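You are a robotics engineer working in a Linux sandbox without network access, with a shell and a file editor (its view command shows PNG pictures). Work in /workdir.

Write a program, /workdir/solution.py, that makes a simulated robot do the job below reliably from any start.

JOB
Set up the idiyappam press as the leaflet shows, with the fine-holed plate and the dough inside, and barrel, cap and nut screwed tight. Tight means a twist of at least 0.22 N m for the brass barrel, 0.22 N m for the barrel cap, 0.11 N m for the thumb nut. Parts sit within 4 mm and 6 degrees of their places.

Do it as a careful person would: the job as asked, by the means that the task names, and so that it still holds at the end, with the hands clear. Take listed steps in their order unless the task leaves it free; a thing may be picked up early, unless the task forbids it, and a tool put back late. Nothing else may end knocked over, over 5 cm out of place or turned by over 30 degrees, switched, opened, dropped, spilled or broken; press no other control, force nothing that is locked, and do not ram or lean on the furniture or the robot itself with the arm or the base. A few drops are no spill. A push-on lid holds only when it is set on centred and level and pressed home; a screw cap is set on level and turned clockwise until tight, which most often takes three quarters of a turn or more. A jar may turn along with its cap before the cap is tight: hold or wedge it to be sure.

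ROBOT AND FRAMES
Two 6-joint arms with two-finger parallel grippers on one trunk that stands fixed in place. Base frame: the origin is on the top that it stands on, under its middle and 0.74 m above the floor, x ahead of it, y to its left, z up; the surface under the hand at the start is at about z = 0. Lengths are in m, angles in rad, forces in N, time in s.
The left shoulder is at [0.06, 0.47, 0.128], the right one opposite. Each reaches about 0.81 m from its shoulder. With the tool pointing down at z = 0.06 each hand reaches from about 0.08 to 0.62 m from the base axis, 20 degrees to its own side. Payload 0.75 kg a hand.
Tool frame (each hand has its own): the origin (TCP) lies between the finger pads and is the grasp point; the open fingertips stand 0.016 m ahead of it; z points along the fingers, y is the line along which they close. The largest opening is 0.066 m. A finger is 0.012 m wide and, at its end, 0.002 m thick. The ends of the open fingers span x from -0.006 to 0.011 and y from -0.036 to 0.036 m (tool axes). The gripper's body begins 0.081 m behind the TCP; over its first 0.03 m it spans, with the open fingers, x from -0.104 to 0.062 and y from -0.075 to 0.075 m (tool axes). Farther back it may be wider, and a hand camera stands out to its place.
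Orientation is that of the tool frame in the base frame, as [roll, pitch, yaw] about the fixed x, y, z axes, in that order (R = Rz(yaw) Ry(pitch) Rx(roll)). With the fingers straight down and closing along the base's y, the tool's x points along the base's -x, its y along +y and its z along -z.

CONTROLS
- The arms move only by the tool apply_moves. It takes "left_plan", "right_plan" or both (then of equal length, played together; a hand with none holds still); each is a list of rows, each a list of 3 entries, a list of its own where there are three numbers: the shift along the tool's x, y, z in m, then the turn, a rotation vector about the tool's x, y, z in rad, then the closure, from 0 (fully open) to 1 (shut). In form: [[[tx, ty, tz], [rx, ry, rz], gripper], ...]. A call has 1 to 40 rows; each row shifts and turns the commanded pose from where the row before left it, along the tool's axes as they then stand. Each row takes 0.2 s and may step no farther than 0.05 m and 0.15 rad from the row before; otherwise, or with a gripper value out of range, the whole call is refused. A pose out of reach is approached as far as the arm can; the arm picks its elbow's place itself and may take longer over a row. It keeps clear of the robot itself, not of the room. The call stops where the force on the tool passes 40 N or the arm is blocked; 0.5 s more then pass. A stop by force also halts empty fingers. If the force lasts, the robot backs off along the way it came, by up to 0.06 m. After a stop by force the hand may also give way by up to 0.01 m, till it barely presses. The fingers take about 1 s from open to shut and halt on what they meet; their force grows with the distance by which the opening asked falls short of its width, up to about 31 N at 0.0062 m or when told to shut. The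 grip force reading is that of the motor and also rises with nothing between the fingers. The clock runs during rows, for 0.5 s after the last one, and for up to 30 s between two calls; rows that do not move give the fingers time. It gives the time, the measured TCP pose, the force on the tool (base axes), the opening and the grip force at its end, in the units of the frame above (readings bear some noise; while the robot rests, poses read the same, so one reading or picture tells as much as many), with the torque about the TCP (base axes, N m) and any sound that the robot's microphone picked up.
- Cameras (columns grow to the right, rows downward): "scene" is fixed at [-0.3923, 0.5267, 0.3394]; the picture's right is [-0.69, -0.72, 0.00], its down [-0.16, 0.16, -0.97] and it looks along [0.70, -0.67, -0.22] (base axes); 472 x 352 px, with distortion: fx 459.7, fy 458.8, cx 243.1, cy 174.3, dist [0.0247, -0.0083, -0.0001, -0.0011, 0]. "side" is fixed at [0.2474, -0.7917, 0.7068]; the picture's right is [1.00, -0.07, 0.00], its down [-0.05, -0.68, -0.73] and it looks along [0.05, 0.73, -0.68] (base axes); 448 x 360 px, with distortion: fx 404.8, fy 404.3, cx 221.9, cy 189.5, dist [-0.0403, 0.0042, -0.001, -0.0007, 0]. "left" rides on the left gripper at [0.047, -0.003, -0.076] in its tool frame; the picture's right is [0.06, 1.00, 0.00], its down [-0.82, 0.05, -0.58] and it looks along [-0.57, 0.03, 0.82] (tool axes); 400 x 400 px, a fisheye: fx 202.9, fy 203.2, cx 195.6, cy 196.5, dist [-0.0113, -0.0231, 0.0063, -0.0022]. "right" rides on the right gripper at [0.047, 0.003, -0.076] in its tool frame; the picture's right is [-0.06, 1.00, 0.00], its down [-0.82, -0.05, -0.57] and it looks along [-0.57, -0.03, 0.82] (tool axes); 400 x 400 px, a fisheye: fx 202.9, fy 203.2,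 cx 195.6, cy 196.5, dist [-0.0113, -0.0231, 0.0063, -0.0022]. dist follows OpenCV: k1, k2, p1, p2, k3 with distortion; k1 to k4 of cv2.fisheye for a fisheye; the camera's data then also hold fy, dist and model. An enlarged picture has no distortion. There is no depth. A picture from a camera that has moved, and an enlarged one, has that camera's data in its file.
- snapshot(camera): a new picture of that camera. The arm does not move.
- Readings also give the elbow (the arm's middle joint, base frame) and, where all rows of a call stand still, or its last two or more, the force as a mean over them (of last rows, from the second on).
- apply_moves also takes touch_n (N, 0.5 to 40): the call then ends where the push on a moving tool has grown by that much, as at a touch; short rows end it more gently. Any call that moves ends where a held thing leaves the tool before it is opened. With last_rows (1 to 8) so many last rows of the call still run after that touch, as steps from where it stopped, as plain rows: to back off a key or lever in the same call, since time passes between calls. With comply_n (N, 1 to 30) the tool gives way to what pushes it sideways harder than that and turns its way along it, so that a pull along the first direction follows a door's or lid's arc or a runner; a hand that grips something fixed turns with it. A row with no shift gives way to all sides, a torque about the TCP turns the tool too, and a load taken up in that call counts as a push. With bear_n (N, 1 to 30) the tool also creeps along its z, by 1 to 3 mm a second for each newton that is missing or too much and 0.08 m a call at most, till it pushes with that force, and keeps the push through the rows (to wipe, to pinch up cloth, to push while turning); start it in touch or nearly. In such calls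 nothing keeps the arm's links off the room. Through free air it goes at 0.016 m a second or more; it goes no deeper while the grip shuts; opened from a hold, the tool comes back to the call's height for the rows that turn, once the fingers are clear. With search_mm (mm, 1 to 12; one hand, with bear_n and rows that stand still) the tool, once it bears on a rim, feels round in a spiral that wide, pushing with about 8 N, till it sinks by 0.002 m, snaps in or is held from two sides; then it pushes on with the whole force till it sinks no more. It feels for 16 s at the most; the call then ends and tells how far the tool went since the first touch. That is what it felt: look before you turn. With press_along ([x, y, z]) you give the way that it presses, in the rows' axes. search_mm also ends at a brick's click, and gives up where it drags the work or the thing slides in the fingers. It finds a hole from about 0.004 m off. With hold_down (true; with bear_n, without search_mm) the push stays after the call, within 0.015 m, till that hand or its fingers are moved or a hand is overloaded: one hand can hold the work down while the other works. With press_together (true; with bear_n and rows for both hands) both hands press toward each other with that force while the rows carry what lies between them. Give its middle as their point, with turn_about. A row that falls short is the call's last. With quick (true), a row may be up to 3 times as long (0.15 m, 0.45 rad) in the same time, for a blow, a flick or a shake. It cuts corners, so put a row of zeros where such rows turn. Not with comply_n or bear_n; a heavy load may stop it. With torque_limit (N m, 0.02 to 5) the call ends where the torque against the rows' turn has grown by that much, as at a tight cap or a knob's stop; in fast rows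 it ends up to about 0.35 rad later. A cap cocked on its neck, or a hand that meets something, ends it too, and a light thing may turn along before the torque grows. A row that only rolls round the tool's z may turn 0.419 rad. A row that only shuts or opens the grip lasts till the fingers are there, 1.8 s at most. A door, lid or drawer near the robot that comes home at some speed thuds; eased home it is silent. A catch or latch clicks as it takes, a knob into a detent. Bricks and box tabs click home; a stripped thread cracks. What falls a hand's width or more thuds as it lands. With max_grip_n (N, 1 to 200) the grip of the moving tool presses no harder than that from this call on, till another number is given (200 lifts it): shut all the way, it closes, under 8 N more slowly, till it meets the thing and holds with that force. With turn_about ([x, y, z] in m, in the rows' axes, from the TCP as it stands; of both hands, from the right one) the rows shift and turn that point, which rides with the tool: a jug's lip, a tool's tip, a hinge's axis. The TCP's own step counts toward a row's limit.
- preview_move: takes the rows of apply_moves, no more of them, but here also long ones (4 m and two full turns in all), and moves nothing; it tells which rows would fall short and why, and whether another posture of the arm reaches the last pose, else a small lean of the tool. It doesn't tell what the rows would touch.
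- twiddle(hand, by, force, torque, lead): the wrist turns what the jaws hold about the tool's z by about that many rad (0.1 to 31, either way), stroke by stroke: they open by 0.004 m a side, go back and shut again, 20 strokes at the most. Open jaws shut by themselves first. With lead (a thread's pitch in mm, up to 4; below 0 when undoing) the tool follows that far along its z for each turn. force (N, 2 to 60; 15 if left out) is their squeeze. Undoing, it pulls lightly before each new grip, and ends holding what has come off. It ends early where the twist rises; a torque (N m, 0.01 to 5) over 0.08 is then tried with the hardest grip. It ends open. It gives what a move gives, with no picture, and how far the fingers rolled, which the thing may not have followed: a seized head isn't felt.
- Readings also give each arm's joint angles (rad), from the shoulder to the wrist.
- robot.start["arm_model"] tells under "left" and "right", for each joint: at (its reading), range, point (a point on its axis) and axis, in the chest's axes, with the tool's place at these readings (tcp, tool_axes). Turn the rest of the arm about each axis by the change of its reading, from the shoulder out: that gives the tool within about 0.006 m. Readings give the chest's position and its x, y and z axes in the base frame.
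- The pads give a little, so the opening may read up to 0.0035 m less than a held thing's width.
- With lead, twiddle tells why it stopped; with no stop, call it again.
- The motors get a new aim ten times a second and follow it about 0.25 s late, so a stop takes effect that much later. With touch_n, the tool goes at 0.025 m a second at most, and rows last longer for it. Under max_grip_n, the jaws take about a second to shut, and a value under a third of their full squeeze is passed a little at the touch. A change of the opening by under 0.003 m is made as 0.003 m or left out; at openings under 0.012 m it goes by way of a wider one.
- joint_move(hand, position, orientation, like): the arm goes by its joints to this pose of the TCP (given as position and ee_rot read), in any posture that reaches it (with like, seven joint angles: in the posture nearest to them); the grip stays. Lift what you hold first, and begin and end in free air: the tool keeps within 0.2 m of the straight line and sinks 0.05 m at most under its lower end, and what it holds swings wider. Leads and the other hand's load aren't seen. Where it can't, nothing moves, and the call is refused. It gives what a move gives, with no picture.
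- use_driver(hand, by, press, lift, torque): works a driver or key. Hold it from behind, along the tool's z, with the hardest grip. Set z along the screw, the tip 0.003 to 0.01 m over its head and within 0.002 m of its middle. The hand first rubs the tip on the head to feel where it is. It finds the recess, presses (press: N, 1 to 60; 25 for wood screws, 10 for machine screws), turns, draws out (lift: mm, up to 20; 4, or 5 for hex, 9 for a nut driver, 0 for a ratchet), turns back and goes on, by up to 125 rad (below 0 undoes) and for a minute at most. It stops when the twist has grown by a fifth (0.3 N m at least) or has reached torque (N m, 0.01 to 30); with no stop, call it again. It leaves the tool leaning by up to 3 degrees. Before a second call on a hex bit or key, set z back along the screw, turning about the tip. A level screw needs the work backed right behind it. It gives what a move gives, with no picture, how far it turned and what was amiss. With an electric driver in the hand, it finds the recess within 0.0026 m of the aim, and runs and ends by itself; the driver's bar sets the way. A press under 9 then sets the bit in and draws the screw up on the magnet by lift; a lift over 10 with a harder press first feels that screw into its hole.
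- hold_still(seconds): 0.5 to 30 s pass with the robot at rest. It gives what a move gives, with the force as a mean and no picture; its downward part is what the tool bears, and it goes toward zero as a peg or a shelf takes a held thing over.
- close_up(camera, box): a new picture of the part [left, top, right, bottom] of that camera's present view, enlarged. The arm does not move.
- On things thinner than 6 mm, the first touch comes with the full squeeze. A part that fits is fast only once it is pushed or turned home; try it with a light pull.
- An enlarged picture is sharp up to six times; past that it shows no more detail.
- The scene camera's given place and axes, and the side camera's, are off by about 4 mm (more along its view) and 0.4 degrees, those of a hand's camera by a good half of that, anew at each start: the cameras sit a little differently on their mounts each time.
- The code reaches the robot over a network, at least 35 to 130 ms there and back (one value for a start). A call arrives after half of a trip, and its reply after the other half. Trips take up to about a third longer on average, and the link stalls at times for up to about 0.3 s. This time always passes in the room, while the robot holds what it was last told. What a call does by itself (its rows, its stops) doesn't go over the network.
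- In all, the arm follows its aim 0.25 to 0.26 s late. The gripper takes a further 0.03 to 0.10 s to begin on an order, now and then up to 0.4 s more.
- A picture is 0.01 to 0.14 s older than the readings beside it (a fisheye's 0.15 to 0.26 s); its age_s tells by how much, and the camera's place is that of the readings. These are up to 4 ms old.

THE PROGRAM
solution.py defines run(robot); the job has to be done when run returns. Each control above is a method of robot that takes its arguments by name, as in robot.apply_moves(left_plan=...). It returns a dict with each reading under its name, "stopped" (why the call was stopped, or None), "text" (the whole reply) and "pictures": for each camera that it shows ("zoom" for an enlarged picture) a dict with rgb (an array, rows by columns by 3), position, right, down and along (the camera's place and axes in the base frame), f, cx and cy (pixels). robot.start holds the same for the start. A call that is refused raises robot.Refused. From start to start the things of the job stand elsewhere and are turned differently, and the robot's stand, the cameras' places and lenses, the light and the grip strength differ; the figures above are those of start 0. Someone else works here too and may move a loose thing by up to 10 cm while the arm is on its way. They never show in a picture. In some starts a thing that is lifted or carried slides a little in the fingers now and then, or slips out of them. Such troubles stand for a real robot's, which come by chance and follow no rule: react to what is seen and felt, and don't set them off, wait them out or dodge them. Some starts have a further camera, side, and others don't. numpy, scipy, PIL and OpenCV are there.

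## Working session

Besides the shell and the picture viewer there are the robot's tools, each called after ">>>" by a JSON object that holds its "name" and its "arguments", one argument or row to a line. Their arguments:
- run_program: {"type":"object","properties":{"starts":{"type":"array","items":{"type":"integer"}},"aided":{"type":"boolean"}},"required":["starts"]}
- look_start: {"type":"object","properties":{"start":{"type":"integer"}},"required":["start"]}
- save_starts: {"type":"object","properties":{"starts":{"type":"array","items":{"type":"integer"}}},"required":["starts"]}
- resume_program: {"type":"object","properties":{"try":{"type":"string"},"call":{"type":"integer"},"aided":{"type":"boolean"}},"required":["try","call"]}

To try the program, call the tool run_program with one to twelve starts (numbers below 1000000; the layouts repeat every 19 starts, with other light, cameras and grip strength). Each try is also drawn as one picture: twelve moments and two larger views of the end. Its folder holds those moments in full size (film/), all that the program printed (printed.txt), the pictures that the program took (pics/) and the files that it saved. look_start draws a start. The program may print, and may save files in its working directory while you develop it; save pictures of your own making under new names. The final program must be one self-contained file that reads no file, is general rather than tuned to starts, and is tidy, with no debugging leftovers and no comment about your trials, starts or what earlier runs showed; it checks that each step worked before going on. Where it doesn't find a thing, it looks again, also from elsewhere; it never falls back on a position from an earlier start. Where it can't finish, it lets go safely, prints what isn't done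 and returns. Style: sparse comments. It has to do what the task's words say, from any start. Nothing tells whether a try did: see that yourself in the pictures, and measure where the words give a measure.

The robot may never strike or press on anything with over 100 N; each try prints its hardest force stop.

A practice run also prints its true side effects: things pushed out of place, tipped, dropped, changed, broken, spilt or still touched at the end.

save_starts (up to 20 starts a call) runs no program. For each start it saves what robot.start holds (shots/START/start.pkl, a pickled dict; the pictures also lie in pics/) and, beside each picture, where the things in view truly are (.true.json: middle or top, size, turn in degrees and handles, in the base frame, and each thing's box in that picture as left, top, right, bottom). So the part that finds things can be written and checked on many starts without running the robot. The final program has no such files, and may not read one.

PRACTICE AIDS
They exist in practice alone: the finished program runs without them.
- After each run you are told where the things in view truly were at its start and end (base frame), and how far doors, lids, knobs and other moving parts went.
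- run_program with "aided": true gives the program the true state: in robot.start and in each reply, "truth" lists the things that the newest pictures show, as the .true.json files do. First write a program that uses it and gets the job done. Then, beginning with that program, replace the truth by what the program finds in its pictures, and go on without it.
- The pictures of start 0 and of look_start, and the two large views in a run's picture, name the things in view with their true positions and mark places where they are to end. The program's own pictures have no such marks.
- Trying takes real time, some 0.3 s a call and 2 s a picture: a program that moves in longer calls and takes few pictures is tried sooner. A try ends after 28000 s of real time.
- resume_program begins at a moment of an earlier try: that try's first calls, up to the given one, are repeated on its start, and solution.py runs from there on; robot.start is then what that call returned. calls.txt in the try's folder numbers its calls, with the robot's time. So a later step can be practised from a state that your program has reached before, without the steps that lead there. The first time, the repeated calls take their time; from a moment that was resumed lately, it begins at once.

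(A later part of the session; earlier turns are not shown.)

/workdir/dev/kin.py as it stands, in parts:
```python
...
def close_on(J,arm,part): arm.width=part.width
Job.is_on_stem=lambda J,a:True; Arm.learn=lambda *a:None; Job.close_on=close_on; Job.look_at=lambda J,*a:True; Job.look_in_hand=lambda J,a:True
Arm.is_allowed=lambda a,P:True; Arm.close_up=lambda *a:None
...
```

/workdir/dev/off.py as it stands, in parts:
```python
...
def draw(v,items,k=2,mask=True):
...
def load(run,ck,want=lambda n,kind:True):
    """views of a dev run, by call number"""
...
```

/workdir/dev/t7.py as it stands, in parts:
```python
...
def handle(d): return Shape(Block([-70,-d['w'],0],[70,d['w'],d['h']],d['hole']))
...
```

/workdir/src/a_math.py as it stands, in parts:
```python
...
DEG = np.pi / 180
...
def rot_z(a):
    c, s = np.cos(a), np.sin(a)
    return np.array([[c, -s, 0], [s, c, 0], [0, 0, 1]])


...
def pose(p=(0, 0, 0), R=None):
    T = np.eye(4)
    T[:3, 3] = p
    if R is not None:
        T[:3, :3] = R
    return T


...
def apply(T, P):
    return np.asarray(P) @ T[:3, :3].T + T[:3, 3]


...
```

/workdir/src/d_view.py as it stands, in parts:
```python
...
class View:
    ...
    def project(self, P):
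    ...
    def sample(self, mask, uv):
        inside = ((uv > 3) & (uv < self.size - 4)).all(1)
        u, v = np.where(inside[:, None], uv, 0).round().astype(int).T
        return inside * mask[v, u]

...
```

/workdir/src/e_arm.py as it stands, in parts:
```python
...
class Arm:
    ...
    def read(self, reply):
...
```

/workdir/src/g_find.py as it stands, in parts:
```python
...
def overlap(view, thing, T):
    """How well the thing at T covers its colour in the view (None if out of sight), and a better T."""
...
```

```bash
cd /workdir; sed -i 's/^Job.is_on_stem=lambda J,a:True;/Job.handle_height=lambda J,a:0.199;/' dev/kin.py; (OMP_NUM_THREADS=1 nohup python3 dev/kin.py $(seq 0 18) > /tmp/kin.txt 2>&1 &) ; ls runs/076_start35/ck_*; cat > /tmp/t.py <<'E'
exec(open('/workdir/dev/off.py').read())
run='076_start35'
V,K,A,log=load(run,run+'/ck_490.pkl',lambda c,n:n=='snapshot' and 490<c<535)
T=pose((0.118,-0.108,0),rot_z(-78*DEG)); files=[]
for c,v in V.items():
    o=overlap(v,K.handle,T)[0]; uv=v.project(apply(T,K.handle.shape.points)); print(c,v.arm.side,o,v.sample(v.free,uv).mean().round(2))
    if v.sample(v.free,uv).mean()>0.3:
        im=draw(v,[(K.handle.shape,T)],1); m=v.colours['wood']; im2=im.copy(); im2[m]=(255,0,0)
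        cv2.imwrite(f'/tmp/h{c}.png',np.vstack([im,im2])); files.append(f'/tmp/h{c}.png')
im=np.hstack([cv2.imread(f) for f in files[:4]]); cv2.imwrite('/tmp/m.png',im)
E
python3 /tmp/t.py; grep -n "def colour\|\"wood\"" -B3 -A12 src/d_view.py | head -70
```

```text
runs/076_start35/ck_0.pkl
runs/076_start35/ck_115.pkl
runs/076_start35/ck_165.pkl
runs/076_start35/ck_169.pkl
runs/076_start35/ck_199.pkl
runs/076_start35/ck_233.pkl
runs/076_start35/ck_301.pkl
runs/076_start35/ck_339.pkl
runs/076_start35/ck_375.pkl
runs/076_start35/ck_427.pkl
runs/076_start35/ck_488.pkl
runs/076_start35/ck_534.pkl
runs/076_start35/ck_536.pkl
runs/076_start35/ck_581.pkl
runs/076_start35/ck_583.pkl
runs/076_start35/ck_628.pkl
runs/076_start35/ck_630.pkl
runs/076_start35/ck_675.pkl
runs/076_start35/ck_677.pkl
runs/076_start35/ck_81.pkl
runs/076_start35/ck_85.pkl
42-        light = self.lab[..., 0]
43-        table = np.percentile(light[self.free], 40) if self.free.any() else 0
44-        nearby = cv2.medianBlur(light.astype(np.uint8), min(int(self.focal[0] / 4) * 2 + 1, 255))
45:        self.colours = {"brass": warm & (hue > 30), "wood": warm & (hue <= 30), "warm": warm,
46-                        "pale": (light > table + 14) & (saturation < 0.3),
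47-                        "steel": (light > np.maximum(nearby + 4, table + 9)) & (saturation < 0.3),
48-                        "white": (light > np.maximum(nearby + 17, table + 24)) & (saturation < 0.3)}
49-
50-    def place(self):
51-        """Sets the camera's pose and the mask of usable pixels from the arm's present calibration."""
52-        self.tool = self.arm.tool_at(self.q)
53-        self.T = self.tool @ self.arm.mount
54-        self.eye = self.T[:3, 3]
55-        fingers = [self.project(apply(self.tool, corners)) for corners in finger_pieces(self.width)]
56-        free = paint(np.ones(self.rgb.shape[:2], np.uint8), fingers, 0)
57-        free = cv2.erode(free, np.ones((3, 3), np.uint8), iterations=int(2 + self.focal[0] / 100))Traceback (most recent call last):
  File "/tmp/t.py", line 3, in <module>
    V,K,A,log=load(run,run+'/ck_490.pkl',lambda c,n:n=='snapshot' and 490<c<535)
              ~~~~^^^^^^^^^^^^^^^^^^^^^^^^^^^^^^^^^^^^^^^^^^^^^^^^^^^^^^^^^^^^^^
  File "<string>", line 31, in load
FileNotFoundError: [Errno 2] No such file or directory: '/workdir/runs/076_start35/ck_490.pkl'
```

```bash
cd /workdir; sed -i 's/ck_490/ck_488/' /tmp/t.py; python3 /tmp/t.py; sed -n 1,45p src/d_view.py
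```

```text
494 left None 0.0
496 left None 0.0
498 left 0.07891891891891892 0.89
500 left 0.2019607843137255 1.0
503 right None 0.0
505 right None 0.02
507 right 0.0536779324055666 1.0
509 right 0.029940119760479042 0.84
512 left 0.6317204301075269 0.99
514 left None 0.0
516 left None 0.0
518 left None 0.0
521 left None 0.43
524 right 0.3046052631578947 1.0
526 right None 0.0
528 right None 0.0
530 right 0.10458911419423693 0.88
533 right 0.07751937984496124 0.73


# ---------------------------------------------------------------- pictures

# Convex pieces of the finger on the +y side, y counted from its pad.
FINGER = [np.array(piece) * MM for piece in (
    [(8.5, 0, 16), (-1.3, 0, 16), (8.5, 2, 16), (-1.3, 2, 16), (19.5, 6, -37), (19.5, 25, -37), (-27, 7, -55)],
    [(22, 7, -40), (26, 7, -50), (26, 32, -50), (24, 32, -60), (24, 7, -60), (20, 32, -37), (-27, 7, -55),
     (-13, 6, -71), (10, 32, -71)])]
FINGERTIP = np.array([(-10.6, 2.46, -10), (-1.29, -0.15, 15.62), (8.52, -0.06, 15.87), (8.37, 1.53, 16.29),
                      (13.7, 12.9, -10)])
FINE = (3, 2, 1.4, 1, 0.8)
WIDE = (12, 8, 5, *FINE)


def finger_pieces(width):
    return [(piece + [0, width / 2, 0]) * [1, side, 1] for piece in FINGER for side in (-1, 1)]


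def paint(picture, pieces, value):
    """Fills the convex hull of each set of pixels."""
    for uv in pieces:
        cv2.fillConvexPoly(picture, cv2.convexHull(np.clip(uv * 8, -3e5, 3e5).astype(np.int32)), value, shift=3)
    return picture


class View:
    """A hand camera's picture, with the arm's joint angles and opening at that time."""

    def __init__(self, picture, arm):
        self.rgb, self.arm, self.q, self.width = picture["rgb"], arm, arm.q, arm.width
        self.size = np.array(self.rgb.shape[1::-1])
        self.focal = np.array([picture["f"], picture.get("fy", picture["f"])])
        self.middle = np.array([picture["cx"], picture["cy"]])
        self.fisheye = np.array(picture["dist"]) if picture.get("model") == "fisheye" else None
        lab = cv2.cvtColor(self.rgb.astype(np.float32) / 255, cv2.COLOR_RGB2Lab)
        self.lab = cv2.GaussianBlur(lab, (0, 0), 0.7)
        self.gx, self.gy = cv2.Scharr(self.lab, -1, 1, 0) / 32, cv2.Scharr(self.lab, -1, 0, 1) / 32
        self.place()
        hue, saturation, value = cv2.split(cv2.cvtColor(self.rgb.astype(np.float32) / 255, cv2.COLOR_RGB2HSV))
        warm = (saturation > 0.45) & (value > 0.1) & (hue > 5) & (hue < 65)
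        light = self.lab[..., 0]
        table = np.percentile(light[self.free], 40) if self.free.any() else 0
        nearby = cv2.medianBlur(light.astype(np.uint8), min(int(self.focal[0] / 4) * 2 + 1, 255))
        self.colours = {"brass": warm & (hue > 30), "wood": warm & (hue <= 30), "warm": warm,
```

View /tmp/m.png

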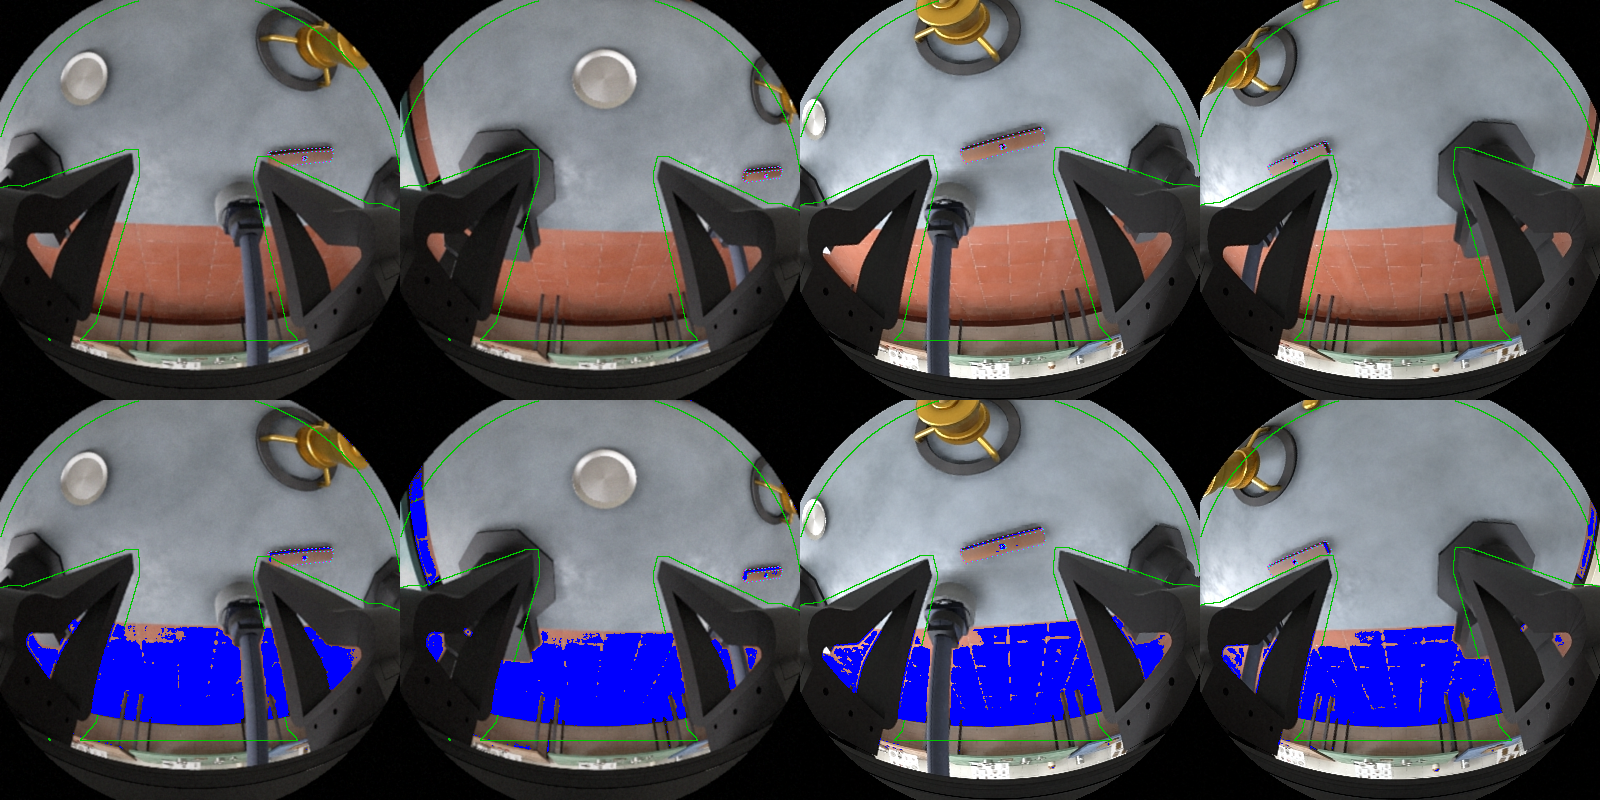

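```bash
cd /workdir; cat /tmp/kin.txt | tail -30; wc -l src/*.py; cat src/d_view.py
```

```text
0 moved 0 t540 n242 cpu8 fine: l15 v1.0 barr: l60 v1.0 doug: l30 v0.9 plun: r0 v1.0 cap: r0 v1.0 hand: r0 v1.0 nut: r0 v1.0 [plun 250 cam-1 sl-0.00 st0.0] turn-90 [hand 250 cam+1 sl-0.00 st0.0] turn9 handle -0
1 moved 0 t587 n263 cpu23 fine: l0 v1.0 barr: l60 v1.0 doug: l0 v1.0 plun: l0 v1.0 cap: r0>(0.22,-0.04,0) l0 v1.0 hand: r0>(0.37,0.00,0) l0 v1.0 nut: r30 v1.0 [plun 120 cam-1 sl-0.00 st0.1] turn90 [hand 120 cam+1 sl-0.00 st0.0] turn13 handle 0
2 moved 0 t540 n242 cpu8 fine: l15 v1.0 barr: r60 v1.0 doug: l30 v0.8 plun: r0 v1.0 cap: r0 v1.0 hand: r0 v1.0 nut: r0 v1.0 [plun 250 cam+1 sl0.08 st0.0] turn-90 [hand 250 cam+1 sl-0.00 st0.0] turn-3 handle -0
  122 src/a_math.py
  148 src/b_shapes.py
  120 src/c_things.py
  169 src/d_view.py
  208 src/e_arm.py
  123 src/f_room.py
  237 src/g_find.py
  222 src/h_cell.py
  123 src/i_plan.py
  552 src/j_job.py
 2024 total


# ---------------------------------------------------------------- pictures

# Convex pieces of the finger on the +y side, y counted from its pad.
FINGER = [np.array(piece) * MM for piece in (
    [(8.5, 0, 16), (-1.3, 0, 16), (8.5, 2, 16), (-1.3, 2, 16), (19.5, 6, -37), (19.5, 25, -37), (-27, 7, -55)],
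    [(22, 7, -40), (26, 7, -50), (26, 32, -50), (24, 32, -60), (24, 7, -60), (20, 32, -37), (-27, 7, -55),
     (-13, 6, -71), (10, 32, -71)])]
FINGERTIP = np.array([(-10.6, 2.46, -10), (-1.29, -0.15, 15.62), (8.52, -0.06, 15.87), (8.37, 1.53, 16.29),
                      (13.7, 12.9, -10)])
FINE = (3, 2, 1.4, 1, 0.8)
WIDE = (12, 8, 5, *FINE)


def finger_pieces(width):
    return [(piece + [0, width / 2, 0]) * [1, side, 1] for piece in FINGER for side in (-1, 1)]


def paint(picture, pieces, value):
    """Fills the convex hull of each set of pixels."""
    for uv in pieces:
        cv2.fillConvexPoly(picture, cv2.convexHull(np.clip(uv * 8, -3e5, 3e5).astype(np.int32)), value, shift=3)
    return picture


class View:
    """A hand camera's picture, with the arm's joint angles and opening at that time."""

    def __init__(self, picture, arm):
        self.rgb, self.arm, self.q, self.width = picture["rgb"], arm, arm.q, arm.width
        self.size = np.array(self.rgb.shape[1::-1])
        self.focal = np.array([picture["f"], picture.get("fy", picture["f"])])
        self.middle = np.array([picture["cx"], picture["cy"]])
        self.fisheye = np.array(picture["dist"]) if picture.get("model") == "fisheye" else None
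        lab = cv2.cvtColor(self.rgb.astype(np.float32) / 255, cv2.COLOR_RGB2Lab)
        self.lab = cv2.GaussianBlur(lab, (0, 0), 0.7)
        self.gx, self.gy = cv2.Scharr(self.lab, -1, 1, 0) / 32, cv2.Scharr(self.lab, -1, 0, 1) / 32
        self.place()
        hue, saturation, value = cv2.split(cv2.cvtColor(self.rgb.astype(np.float32) / 255, cv2.COLOR_RGB2HSV))
        warm = (saturation > 0.45) & (value > 0.1) & (hue > 5) & (hue < 65)
        light = self.lab[..., 0]
        table = np.percentile(light[self.free], 40) if self.free.any() else 0
        nearby = cv2.medianBlur(light.astype(np.uint8), min(int(self.focal[0] / 4) * 2 + 1, 255))
        self.colours = {"brass": warm & (hue > 30), "wood": warm & (hue <= 30), "warm": warm,
                        "pale": (light > table + 14) & (saturation < 0.3),
                        "steel": (light > np.maximum(nearby + 4, table + 9)) & (saturation < 0.3),
                        "white": (light > np.maximum(nearby + 17, table + 24)) & (saturation < 0.3)}

    def place(self):
        """Sets the camera's pose and the mask of usable pixels from the arm's present calibration."""
        self.tool = self.arm.tool_at(self.q)
        self.T = self.tool @ self.arm.mount
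        self.eye = self.T[:3, 3]
        fingers = [self.project(apply(self.tool, corners)) for corners in finger_pieces(self.width)]
        free = paint(np.ones(self.rgb.shape[:2], np.uint8), fingers, 0)
        free = cv2.erode(free, np.ones((3, 3), np.uint8), iterations=int(2 + self.focal[0] / 100))
        self.free = free > 0
        if self.fisheye is not None:
            rows, columns = np.indices(free.shape)
            self.free &= (np.hypot(columns - self.middle[0], rows - self.middle[1]) < 205) & (rows < 340)

    def project(self, P):
        P = (P - self.eye) @ self.T[:3, :3]
        if self.fisheye is None:
            return P[:, :2] / np.maximum(P[:, 2:], MM) * self.focal + self.middle
        r = np.hypot(P[:, 0], P[:, 1]) + 1e-12
        angle = np.minimum(np.arctan2(r, P[:, 2]), 1.5)
        bent = angle * np.polyval(np.r_[self.fisheye[::-1], 1], angle ** 2)
        return P[:, :2] * (bent / r)[:, None] * self.focal + self.middle

    def rays(self, uv):
        xy = (uv - self.middle) / self.focal
        if self.fisheye is not None:
            xy = cv2.fisheye.undistortPoints(xy[None], np.eye(3), self.fisheye)[0]
        return unit(np.c_[xy, np.ones(len(xy))]) @ self.T[:3, :3].T

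    def at_height(self, uv, z):
        rays = self.rays(np.reshape(uv, (-1, 2)))
        return self.eye + rays * (z - self.eye[2]) / np.minimum(rays[:, 2:], -1e-3)

    def sample(self, mask, uv):
        inside = ((uv > 3) & (uv < self.size - 4)).all(1)
        u, v = np.where(inside[:, None], uv, 0).round().astype(int).T
        return inside * mask[v, u]

    def edges_near(self, P, tangents, reach):
        """For each point, the offsets and strengths of the picture's edges that run along its tangent."""
        uv = self.project(P)
        along = unit(self.project(P + tangents * 1e-4) - uv)
        across = along[:, ::-1] * [1, -1]
        d = np.arange(-reach, reach + 0.1, 0.5)
        gx = gy = 0
        for k in (-1.2, 0, 1.2):
            where = (uv[:, None] + d[:, None] * across[:, None] + k * along[:, None]).astype(np.float32)
            gx = gx + cv2.remap(self.gx, where, None, cv2.INTER_CUBIC) / 3
            gy = gy + cv2.remap(self.gy, where, None, cv2.INTER_CUBIC) / 3
        slope, stray = (norm(gx * e[:, 0, None, None] + gy * e[:, 1, None, None], axis=2) for e in (across, along))
        a, b, c = slope[:, :-2], slope[:, 1:-1], slope[:, 2:]
        peak = np.where((b > a) & (b >= c) & (b > 2 * stray[:, 1:-1]), b, 0)
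        offset = d[1:-1] + 0.25 * (a - c) / np.minimum(a - 2 * b + c, -1e-6)
        best = np.argsort(-peak, 1)[:, :4]
        peak = np.take_along_axis(peak, best, 1)
        return uv, across, np.take_along_axis(offset, best, 1), peak ** 2 / (peak ** 2 + 4)

    def visible_edges(self, shape, T, hiders):
        step = 5 * norm(apply(T, shape.middle) - self.eye) / self.focal[0]
        X, tangents, normals, weights = shape.edges(apply(inverse(T), self.eye), step)
        P = apply(T, X + 0.15 * MM * normals)
        seen = self.sample(self.free, self.project(P))
        for other, S in [(shape, T), *hiders]:
            seen[seen] = other.hit(S, P[seen], self.eye - P[seen]) > 1
        return X[seen], tangents[seen], weights[seen]


class Fit:
    """Moves a shape till its edges lie on those in the views.

    spread is how far it may stray from the guess, in shifts and turns along the given axes.
    """

    def __init__(self, views, shape, guess, spread, hiders=(), blurs=FINE, axes=np.eye(3)):
        self.T, self.quality = guess, 0.0
        root = np.kron(np.eye(2), axes) / spread
        for blur in blurs:
            found = [edges for edges in (self.edges(view, shape, hiders, blur) for view in views) if edges]
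            if not found:
                self.quality = 0.0
                return
            J, weights, offsets, strengths = (np.concatenate(column) for column in zip(*found))
            step, back = np.zeros(6), gap(guess, self.T)
            prior = root @ root.T * max(weights.sum() / 10, 1)  # the edge points' errors go together
            for _ in range(8):
                vote = strengths * np.exp(-0.5 * ((offsets - (J @ step)[:, None]) / blur) ** 2)
                total = vote.sum(1)
                trust = weights * total / (total + 0.15)
                weighted = J * trust[:, None] / blur ** 2
                self.information = J.T @ weighted
                wanted = (vote * offsets).sum(1) / (total + 1e-9)
                step = np.linalg.solve(self.information + prior, weighted.T @ wanted + prior @ back)
            self.T, self.quality = nudge(self.T, step), trust.sum() / weights.sum()

    def edges(self, view, shape, hiders, blur):
        """How the shape's visible edge points move across the picture with its pose, and the edges near them."""
        X, tangents, weights = view.visible_edges(shape, self.T, hiders)
        if len(X) < 6:
            return None
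        P = apply(self.T, X)
        uv, across, offsets, strengths = view.edges_near(P, tangents @ self.T[:3, :3].T, int(2.5 * blur + 2))
        G = np.stack([((view.project(P + e * 1e-5) - uv) * across).sum(1) / 1e-5 for e in np.eye(3)], 1)
        return np.c_[G, np.cross(P - self.T[:3, 3], G)], weights, offsets, strengths


quality = operator.attrgetter("quality")


def best_fit(views, shape, guess, spread, hiders=(), axes=np.eye(3), good=0.7):
    """Fits from the guess and from poses round it, till one fit is good."""
    steps = np.kron(np.eye(2), axes) * spread
    loosest = [steps[:, i] for i in np.argsort(-norm(steps, axis=0) * ([1] * 3 + [shape.radius] * 2 + [0]))[:3]]
    tries = [(0, FINE), (0, WIDE[2:]), (0, WIDE)] + [(k * d, WIDE[1:]) for d in loosest for k in (-0.6, 0.6)]
    best = None
    for step, blurs in tries:
        fit = Fit(views, shape, nudge(guess, step + np.zeros(6)), spread, hiders, blurs, axes)
        if best is None or fit.quality > best.quality:
            best = fit
        if best.quality > good:
            break
    return best
```

```bash
cd /workdir; cat src/h_cell.py src/g_find.py; cat /tmp/t.py
```

```text
# ---------------------------------------------------------------- the work place

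SURVEY = [(0.38, 0.38, 0), (0.32, 0.12, 0), (0.19, 0.1, np.pi), (0.2, 0.3, np.pi)]
SECOND_SURVEY = [(0.17, 0.2, 0), (0.3, 0.56, 0), (0.42, 0.2, 0), (0.3, 0.2, np.pi), (0.1, 0.22, -2.4),
                 (0.26, 0.55, np.pi)]
SURE = 0.48


class Cell:
    """The two arms and what is known of the things round them."""

    def __init__(self, robot):
        self.robot, self.kit = robot, Kit()
        self.arms = [Arm(robot, "left"), Arm(robot, "right")]
        self.arms[0].mate, self.arms[1].mate = self.arms[::-1]
        self.fitted, self.calibrated = [], False

    def known(self, *without):
        return [thing for thing in self.kit.things if thing.T is not None and thing not in without]

    def hiders(self, *without):
        return [(thing.shape, thing.T) for thing in self.known(*without)]

    def room(self, arm, *without, alone=False):
        wall = 0.6 if self.kit.leaflet.T is None else self.kit.leaflet.T[0, 3] + 0.085
        return Room(arm, [] if alone else [arm.mate], self.known(arm.load, *without), wall)

    def travel(self, arm, T):
        q = arm.reach(T, 0)
        if q is None:
            raise Trouble(f"the {arm.side} arm does not reach its place")
        arm.follow(self.room(arm).route(q), rest=2)

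    def park(self, arm):
        T = pose((0.3, -0.5 * arm.sign, 0.25), DOWN)
        if norm(gap(T, arm.tool)[:3]) > 0.02:
            self.travel(arm, T)

    def survey(self, spots):
        views = []
        for arm in self.arms:
            self.park(arm.mate)
            for x, y, yaw in spots:
                with contextlib.suppress(Trouble):
                    self.travel(arm, pose((x, -y * arm.sign, 0.25), rot_z(-yaw * arm.sign) @ DOWN))
                    if arm.seen_mount is None:
                        calibrate_mount(arm)
                    views.append(arm.snapshot())
            if arm.seen_mount is None:
                raise Trouble(f"the {arm.side} camera does not show the fingertips")
        return views

    def viewpoints(self, arm, middle, distances):
        """Postures, clear of everything, from which the camera looks at a point. The other arm is parked first."""
        self.park(arm.mate)
        room, postures = self.room(arm), []
        for tilt, turn, roll, distance in itertools.product((0, 0.35, 0.7), np.arange(-2, 3) * 0.6, around(8),
                                                            distances):
            R = rot_z(heading(middle - arm.shoulder) + turn) @ rot_y(np.pi - tilt) @ rot_z(roll)
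            T = pose(middle, R) @ pose((-0.045, 0, -distance))
            q = arm.reach(T)
            if q is not None and T[0, 3] > 0.12 and room.gap(q, OPENING) > 0.033:
                postures.append(q)
        return postures

    def nearest_first(self, spot):
        return sorted(self.arms, key=lambda arm: norm(spot - arm.shoulder))

    def visit(self, arm, postures):
        """Goes to each of the postures that it can get to, and yields there."""
        for q in postures:
            with contextlib.suppress(Trouble):
                arm.follow(self.room(arm).route(q), rest=2)
                yield

    def face(self, middle):
        """Takes a hand's camera near a point; gives the arm."""
        for arm in self.nearest_first(middle):
            postures = sorted(self.viewpoints(arm, middle, (0.07, 0.1)), key=lambda q: norm(q - arm.q) + strain(q))
            for _ in self.visit(arm, postures[:3]):
                return arm
        raise Trouble("no hand can go near for a close look")

    def view_from_sides(self, thing, spot):
        hiders, views = self.hiders(thing), []
        for arm in self.nearest_first(spot):
            eyes = [(q, (arm.tool_at(q) @ arm.mount)[:3, 3]) for q in self.viewpoints(arm, spot, (0.1, 0.14, 0.2))]
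            postures = [q for q, eye in eyes if all(shape.hit(T, eye, spot - eye[None]) > 1 for shape, T in hiders)]
            for _ in self.visit(arm, most_unlike(postures, 4)):
                views.append(arm.close_up(spot[None], thing.shape.radius + 0.035))
            if len(views) > 2:
                break
        return views

    def sight_stand(self, arm, border):
        stand = self.kit.stand
        view = arm.close_up(apply(stand.T, stand.shape.points), border)
        fit = Fit([view], stand.shape, stand.T, ROUGHLY, blurs=WIDE)
        if fit.quality < 0.6:
            for _, T in candidates([view], stand, lambda spot: True, spread=ROUGHLY)[:1]:
                fit = Fit([view], stand.shape, matched(stand, T, stand.T), ROUGHLY, blurs=WIDE)
        return (view, fit) if fit.quality > 0.5 else None

    def calibrate(self):
        """Learns the arms' joint offsets by looking at the stand from many postures; tells whether they agree."""
        stand, sights, misses = self.kit.stand, [], []
        for arm in self.arms[::-1]:
            pool = [q for q in self.viewpoints(arm, stand.centre(), (0.17, 0.22)) if arm.tool_at(q)[2, 3] > 0.16]
            for i, _ in enumerate(self.visit(arm, most_unlike(pool, 8))):
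                sight = self.sight_stand(arm, 0.04 if i < 3 else 0.015)
                if sight:
                    sights.append(sight)
                    stand.T, misses = calibrate_joints(self.arms, sights, stand.T)
        counts = [sum(view.arm is arm and miss < 2 * MM for (view, _), miss in zip(sights, misses))
                  for arm in self.arms]
        return min(counts) >= 6

    def is_vacant(self, spot, *without):
        """Whether a patch of colour at the spot is neither on the leaflet nor on a thing already found."""
        if spot[0] < -0.09 or abs(spot[1]) > 0.66:
            return False
        if self.kit.leaflet.T is not None:
            x, y, _ = apply(inverse(self.kit.leaflet.T), spot)
            if y > 0.1 or (abs(x) < 0.23 and y > -0.1):
                return False
        return all(other.shape.tree.query(apply(inverse(other.T), spot))[0] > 0.012
                   and norm(spot[:2] - other.centre()[:2]) > 0.02
                   for other in self.known(self.kit.leaflet, self.kit.saucer, *without))

    def find(self, views, thing):
        found = candidates(views, thing, lambda spot: self.is_vacant(spot, thing), self.hiders(thing))
        thing.T = found[0][1] if found and found[0][0] > SURE - 0.08 * (thing.colour == "white") else None
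        return thing.T is not None

    def move_press(self, T):
        stand = self.kit.stand
        for part in self.fitted:
            part.T = T @ inverse(stand.T) @ part.T
        stand.T = T

    def find_press(self, views):
        stand, press = self.kit.stand, self.kit.press(self.fitted)
        found = [(score, T, view) for view in views
                 for score, T in candidates([view], press, lambda spot: self.is_vacant(spot, stand, *self.fitted))[:1]]
        score, T, _ = max(found, key=lambda each: each[0], default=(0, None, None))
        if score > SURE:
            T = pose(T[:3, 3], rot_z(legs_heading([(view, S[:3, 3]) for _, S, view in found if apart(S, T) < 0.05])))
            self.move_press(T if stand.T is None else matched(stand, T, stand.T))
        return score > SURE

    def find_loose(self, views):
        """Finds the things that rest on the table, the dough on its saucer and the plates on their pegs."""
        kit = self.kit
        for thing in (kit.rest, kit.barrel, kit.cap, kit.plunger, kit.nut, kit.handle):
            if thing.T is None:
                self.find(views, thing)
        if kit.dough.T is None and self.find(views, kit.dish):
            kit.saucer.T, kit.dough.T = kit.dish.T, shifted(kit.dish.T, SAUCER_FLOOR * UP)
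        for thing in (kit.saucer, kit.dough):
            if thing.T is None:
                self.find(views, thing)
        pegs = [] if kit.rest.T is None else [kit.rest.T @ pose((x, 0, PEG_TOP)) for x in PEGS]
        seen = [Fit(views, kit.plate.shape, T, ON_TABLE, blurs=(3, 2, 1)).T for T in pegs]
        plates = [plate for plate in (*kit.spares, kit.plate) if plate not in self.fitted]
        for plate, T in zip(plates, [T for T in seen if match(views, kit.plate, T) > 0.45]):
            plate.T = T

    def search(self, views, thing):
        """Looks from several sides at a stray patch of the thing's colour, and finds it there however it lies."""
        others, hiders, before = self.known(thing), self.hiders(thing), thing.T
        spot = Strays(views, thing.colour, others).likeliest_spot()
        if spot is None:
            return
        thing.T = pose(spot * [1, 1, 0])
        views = self.view_from_sides(thing, spot)
        poses = Strays(views, thing.colour, others).poses(thing, spot) if views else []
        fits = sorted((Fit(views, thing.shape, T, ANYHOW, hiders, WIDE[1:]) for T in poses), key=quality)
        fits = sorted((best_fit(views, thing.shape, fit.T, ANYHOW, hiders) for fit in fits[-4:]), key=quality)
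        thing.T = fits[-1].T if fits and fits[-1].quality > SURE else before

    def tell_plates(self):
        """Tells the fine plate from the others by its many holes."""
        kit = self.kit
        for plate in [plate for plate in (kit.plate, *kit.spares) if plate.T is not None]:
            view = self.face(plate.centre()).close_up(apply(plate.T, plate.shape.points), 0.012)
            plate.T = best_fit([view], plate.shape, plate.T, NEAR_BY, self.hiders(plate)).T
            if hole_count(view, plate.T) > 20:
                plate.T, kit.plate.T = kit.plate.T, plate.T
                return
        kit.plate.T = None

    def take_stock(self, doubted):
        """Looks the table over and finds everything anew, from further places too while something is missing."""
        kit, views = self.kit, []
        loose = [thing for thing in (*kit.parts, *kit.spares) if thing not in self.fitted]
        for spots in (SURVEY, SECOND_SURVEY):
            views += self.survey(spots)
            for thing in self.known(kit.stand, kit.leaflet, *self.fitted):
                thing.T = None
            if kit.leaflet.T is None:
                kit.leaflet.T = find_leaflet(views, kit.leaflet)
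            found = self.find_press(views)
            if found and not self.calibrated:
                self.calibrated = self.calibrate()
                if not self.calibrated:
                    raise Trouble("the sights of the stand do not agree")
                for view in views:
                    view.place()
                kit.leaflet.T = find_leaflet(views, kit.leaflet)
            if found:
                self.find_loose(views)
                if all(thing.T is not None for thing in loose):
                    break
        if not found:
            raise Trouble("the stand is not to be seen")
        for thing in loose:
            if thing.T is None or thing is doubted:
                self.search(views, thing)
        if kit.plate in loose:
            self.tell_plates()


# ---------------------------------------------------------------- finding things

ON_TABLE = [0.01, 0.01, 0.0001, 0.002, 0.002, 0.3]
NEAR_BY = [0.008, 0.008, 0.003, 0.015, 0.015, 0.3]
ROUGHLY = [0.02, 0.02, 0.02, 0.1, 0.1, 0.3]
ANYHOW = [0.02, 0.02, 0.02, 0.3, 0.3, 0.3]


def overlap(view, thing, T):
    """How well the thing at T covers its colour in the view (None if out of sight), and a better T."""
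    pieces = [view.project(apply(T, P)) for P in thing.patch.pieces]
    uv, middle = np.concatenate(pieces), apply(T, thing.patch.middle)
    if view.sample(view.free, uv).mean() < 0.55:
        return None, T
    pad = int(0.012 * view.focal[0] / norm(middle - view.eye)) + 1
    low, high = np.clip(uv.min(0) - pad, 0, None).astype(int), np.clip(uv.max(0) + pad, 0, view.size).astype(int)
    window = np.s_[low[1]:high[1], low[0]:high[0]]
    free = view.free[window]
    drawn = paint(np.zeros(free.shape, np.uint8), [piece - low for piece in pieces], 1)
    seen = view.colours[thing.colour][window] & free & (cv2.dilate(drawn, np.ones((2 * pad + 1,) * 2)) > 0)
    drawn = (drawn > 0) & free
    if not seen.any() or not drawn.any():
        return 0.0, T
    step = (np.argwhere(seen).mean(0) - np.argwhere(drawn).mean(0))[::-1]
    shift = view.at_height(view.project(middle[None]) + step, middle[2])[0] - middle
    return (seen & drawn).sum() / (seen | drawn).sum(), shifted(T, shift)


def match(views, thing, T):
    scores = [s for s in (overlap(view, thing, T)[0] for view in views) if s is not None]
    return sum(scores) / (len(scores) + 0.2)


def turned(thing, T, angle):
    middle = pose(thing.centre(T))
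    return middle @ spin(angle) @ inverse(middle) @ T


def matched(thing, T, like):
    """T turned about its own axis, as far as the thing's symmetry allows, to be most like another pose."""
    turn = heading(like[:3, 0] @ T[:3, :3])
    return T @ spin(turn - wrap(turn, thing.period) if thing.period else turn)


def is_round(thing, T):
    return not thing.period and abs(T[2, 2]) > 0.99


def align(view, thing, T):
    """T shifted and turned on the table to cover the thing's colour."""
    for angle in (0.2, 0.1, 0.05):
        options = [T] if is_round(thing, T) else [turned(thing, T, a) for a in (0, -angle, angle)]
        T = max((overlap(view, thing, S) for S in options), key=lambda result: result[0] or 0)[1]
    return T


def blobs(view, colour):
    """Middles and areas of the patches of a colour; thin glints are left out."""
    mask = (view.colours[colour] & view.free).astype(np.uint8)
    kernel = np.ones((1 + 2 * int(view.focal[0] / 100),) * 2, np.uint8)
    mask = cv2.morphologyEx(mask, cv2.MORPH_OPEN if colour in ("steel", "white") else cv2.MORPH_CLOSE, kernel)
    _, _, stats, middles = cv2.connectedComponentsWithStats(mask)
    return [(uv, area) for uv, area in zip(middles[1:], stats[1:, 4]) if area > 25]


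def guesses(view, thing, allowed):
    for (uv, area), rest in itertools.product(blobs(view, thing.colour), thing.rests):
        middle = apply(rest, thing.patch.middle)
        spot = view.at_height(uv, middle[2])[0]
        extent = np.sqrt(area) * norm(spot - view.eye) / view.focal[0]
        if allowed(spot) and 0.35 < extent / thing.patch.radius < 3:
            period = thing.period if thing.period and rest[2, 2] > 0.99 else 2 * np.pi
            angles = [0] if is_round(thing, rest) else np.arange(0, period - 0.01, 0.45)
            options = [pose(spot) @ spin(a) @ pose(-middle) @ rest for a in angles]
            scored = sorted(((overlap(view, thing, T)[0] or 0, i) for i, T in enumerate(options)), reverse=True)
            yield from (align(view, thing, options[i]) for score, i in scored[:2] if score > 0.25)


def alike(thing, A, B):
    turn = abs(wrap(heading(A[:, 0]) - heading(B[:, 0]), thing.period or 2 * np.pi))
    return norm(A[:3, 3] - B[:3, 3]) < 0.008 and A[:3, 2] @ B[:3, 2] > 0.95 and (turn < 0.3 or is_round(thing, A))


def candidates(views, thing, allowed, hiders=(), spread=ON_TABLE):
    """The likeliest poses of the thing, best first, each with a score of colour and edges."""
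    scored = [(match(views, thing, T), T) for view in views for T in guesses(view, thing, allowed)]
    distinct = []
    for score, T in sorted(scored, key=lambda item: -item[0]):
        if score > 0.25 and len(distinct) < 5 and not any(alike(thing, T, S) for S in distinct):
            distinct.append(T)
    found = []
    for T in distinct:
        near = sorted(views, key=lambda view: -(overlap(view, thing, T)[0] or 0))[:4]
        blurs = WIDE[4 - min(int(near[0].focal[0] / 100), 4):]
        fit = Fit(near, thing.shape, T, spread, hiders, blurs)
        found.append(((match(views, thing, fit.T) + fit.quality) / 2, fit.T))
    return sorted(found, key=lambda item: 0.05 * lean(item[1]) - item[0])


def legs_heading(sights):
    """The stand's turn that puts its legs on brass; each sight is a view and the stand's place in it."""
    legs, turns, votes = Shape(*LEGS, grain=4).points, around(120)[:40], np.zeros(40)
    for view, place in sights:
        brass = view.free * (2 * view.colours["brass"] - 1)
        votes += [view.sample(brass, view.project(place + legs @ rot_z(turn).T)).sum() for turn in turns]
    return turns[votes.argmax()]


class Strays:
    """Pictures that are 1 where a colour shows that no known thing explains, and -1 where it is absent."""

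    def __init__(self, views, colour, known):
        self.views, self.pictures = views, []
        for view in views:
            grain = view.focal[0] / 150
            kernel = np.ones((int(2 * grain),) * 2)
            shown = cv2.morphologyEx(view.colours[colour].astype(np.uint8), cv2.MORPH_CLOSE, kernel)
            pieces = [view.project(apply(thing.T, P)) for thing in known for P in thing.patch.pieces]
            self.pictures.append(cv2.GaussianBlur(paint((2.0 * shown - 1) * view.free, pieces, 0), (0, 0), grain))

    def likeliest_spot(self):
        grid = np.moveaxis(np.mgrid[-0.1:0.6:0.005, -0.66:0.66:0.005, 0.008:0.04:0.012], 0, -1)
        P = grid.reshape(-1, 3)
        votes = sum(view.sample(picture, view.project(P)) for view, picture in zip(self.views, self.pictures))
        votes = cv2.GaussianBlur(votes.reshape(grid.shape[:3]), (0, 0), 1.4)
        return P[votes.argmax()] if votes.max() > 0.5 else None

    def covered(self, clouds):
        """For each cloud of points, about how much of the colour it covers, less what it covers besides."""
        total = 0
        for view, picture in zip(self.views, self.pictures):
            uv = view.project(clouds.reshape(-1, 3))
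            share = view.sample(picture, uv).reshape(len(clouds), -1).mean(1)
            uv = uv.reshape(len(clouds), -1, 2) / view.focal
            uv -= uv.mean(1, keepdims=True)
            total += share * np.sqrt(np.abs(np.linalg.det(uv.transpose(0, 2, 1) @ uv)))
        return total

    def poses(self, thing, spot, count=300):
        """Unlike poses near the spot in which the thing covers its colour, by a random search; best first."""
        random = np.random.default_rng(0)
        X = random.choice(thing.shape.points, 90) - thing.shape.middle
        R, p, best = Rotation.random(count, random).as_matrix(), np.tile(spot, (count, 1)), np.full(count, -np.inf)
        agility = random.choice([0, 0.5], (count, 1))  # half of them keep their turn, so that no way of lying is lost
        for step in np.geomspace(1, 0.04, 150):
            new_R = Rotation.from_rotvec(step * agility * random.normal(size=p.shape)).as_matrix() @ R
            new_p = p + step * 0.012 * random.normal(size=p.shape)
            new_p[:, 2] = np.maximum(new_p[:, 2], -(new_R[:, 2] @ X.T).min(1))
            score = self.covered(X @ new_R.transpose(0, 2, 1) + new_p[:, None])
            better = score > best
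            R[better], p[better], best[better] = new_R[better], new_p[better], score[better]
        steepest, found = max(np.pi / 2, *map(lean, thing.rests)) + 0.2, []
        for i in np.argsort(-best):
            T = pose(p[i], R[i]) @ pose(-thing.shape.middle)
            if best[i] > 0.5 * best.max() and lean(T) < steepest and all(T[:3, 2] @ S[:3, 2] < 0.93 for S in found):
                found.append(T)
        return found


def find_leaflet(views, leaflet):
    """The pose at which the sheet is pale and what lies round its lower part is not, or None."""
    face = [(x, 0, z) for x in np.linspace(-0.195, 0.195, 7) for z in (0.015, 0.06, 0.14)]
    sides = [(x, 0, z) for x in (-0.235, 0.235) for z in (0.01, 0.03, 0.06, 0.09)]
    front = [(x, -0.115, 0) for x in np.linspace(-0.2, 0.2, 7)]
    points = np.r_[apply(SHEET[1], face + sides), front]
    sign = np.r_[np.ones(len(face)), np.full(len(sides) + len(front), -1.4)]
    places = [pose((x, y, 0), rot_z(a)) for x in np.arange(0.36, 0.85, 0.018) for y in np.arange(-0.45, 0.45, 0.025)
              for a in np.arange(-2.0, -1.1, 0.08)]
    P, seen, pale = np.concatenate([apply(T, points) for T in places]), 0.3, 0
    for view in views:
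        uv = view.project(P)
        free = view.sample(view.free, uv)
        seen, pale = seen + free, pale + free * (view.sample(view.colours["pale"], uv) - 0.5)
    scores = (pale / seen).reshape(len(places), -1) @ sign / len(sign)
    if scores.max() > 0.2:
        return Fit(views, leaflet.shape, places[scores.argmax()], ON_TABLE, blurs=(5, 3, 2, 1)).T
    return None


def hole_count(view, T):
    """How many separate holes show in the face of a plate at T."""
    x, y = np.mgrid[-0.02:0.02:160j, -0.02:0.02:160j]
    top = 8 * MM if T[:3, 2] @ (view.eye - T[:3, 3]) > 0 else 0
    uv = view.project(apply(T, np.c_[x.ravel(), y.ravel(), np.full(x.size, top)]))
    face = cv2.remap(view.lab[..., 0], uv.reshape(160, 160, 2).astype(np.float32), None, cv2.INTER_LINEAR)
    ground = cv2.morphologyEx(face, cv2.MORPH_CLOSE, np.ones((15, 15)))
    dark = (face < 0.86 * ground) & (np.hypot(x, y) < 0.02)
    areas = cv2.connectedComponentsWithStats(dark.astype(np.uint8))[2][1:, 4]
    return int(((areas > 6) & (areas < 150)).sum())


def calibrate_mount(arm):
    """Finds where the camera sits on the hand from the open fingertips."""
    tips = Shape(*(Wire((FINGERTIP + [0, arm.width / 2 / MM, 0]) * [1, side, 1]) for side in (-1, 1)))
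    view = arm.close_up(apply(arm.tool, tips.points), 0.006)
    view.free[:] = True
    spread = [0.003] * 3 + [0.002] * 3
    fits = [Fit([view], tips, arm.tool @ pose((x, y, 0)), spread, blurs=WIDE)
            for x, y in itertools.product((-0.003, 0, 0.003), repeat=2)]
    best = max(fits, key=quality)
    if best.quality > 0.6:
        arm.mount = arm.seen_mount = inverse(best.T) @ view.T


def most_unlike(postures, count):
    """So many of the postures, as unlike each other as may be, in the order of the wrist's roll."""
    scaled = np.reshape(postures, (-1, 6)) * [2, 2, 2, 1.5, 1.5, 0.5]
    chosen = [0][:len(postures)]
    while len(chosen) < min(count, len(postures)):
        chosen.append(np.min([norm(scaled - scaled[i], axis=1) for i in chosen], 0).argmax())
    return sorted((postures[i] for i in chosen), key=lambda q: q[5])


def calibrate_joints(arms, sights, stand):
    """Fits the arms' joint offsets to sights (view, fit) of the stand; gives its pose and each sight's miss."""
    spread = np.tile([0.02, 0.006, 0.006, 0.045, 0.02, 0.05] + [0.0004] * 3 + [0.003] * 3, len(arms))
    floor = np.diag([0.0003 ** 2] * 3 + [0.002 ** 2] * 3)
    weights = [np.linalg.inv(np.linalg.cholesky(4 * np.linalg.inv(fit.information + np.eye(6)) + floor))
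               for _, fit in sights]
    seen = [inverse(view.T) @ fit.T for view, fit in sights]

    def settle(x):
        for arm, y in zip(arms, x[3:].reshape(-1, 12)):
            arm.offsets, arm.mount = y[:6], nudge(arm.seen_mount, y[6:])
        T = pose((x[0], x[1], 0), rot_z(x[2]))
        return T, [gap(view.arm.tool_at(view.q) @ view.arm.mount @ S, T) for (view, _), S in zip(sights, seen)]

    def residuals(x):
        return np.concatenate([W @ miss for W, miss in zip(weights, settle(x)[1])] + [x[3:] / spread])

    start = np.r_[stand[:2, 3], heading(stand[:, 0]), np.concatenate([np.r_[a.offsets, np.zeros(6)] for a in arms])]
    T, misses = settle(least_squares(residuals, start, loss="soft_l1", x_scale=0.01).x)
    for arm in arms:
        arm.read(arm.reply)
    return T, norm(np.array(misses)[:, :3], axis=1)
exec(open('/workdir/dev/off.py').read())
run='076_start35'
V,K,A,log=load(run,run+'/ck_488.pkl',lambda c,n:n=='snapshot' and 490<c<535)
T=pose((0.118,-0.108,0),rot_z(-78*DEG)); files=[]
for c,v in V.items():
    o=overlap(v,K.handle,T)[0]; uv=v.project(apply(T,K.handle.shape.points)); print(c,v.arm.side,o,v.sample(v.free,uv).mean().round(2))
    if v.sample(v.free,uv).mean()>0.3:
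        im=draw(v,[(K.handle.shape,T)],1); m=v.colours['wood']; im2=im.copy(); im2[m]=(255,0,0)
        cv2.imwrite(f'/tmp/h{c}.png',np.vstack([im,im2])); files.append(f'/tmp/h{c}.png')
im=np.hstack([cv2.imread(f) for f in files[:4]]); cv2.imwrite('/tmp/m.png',im)
```

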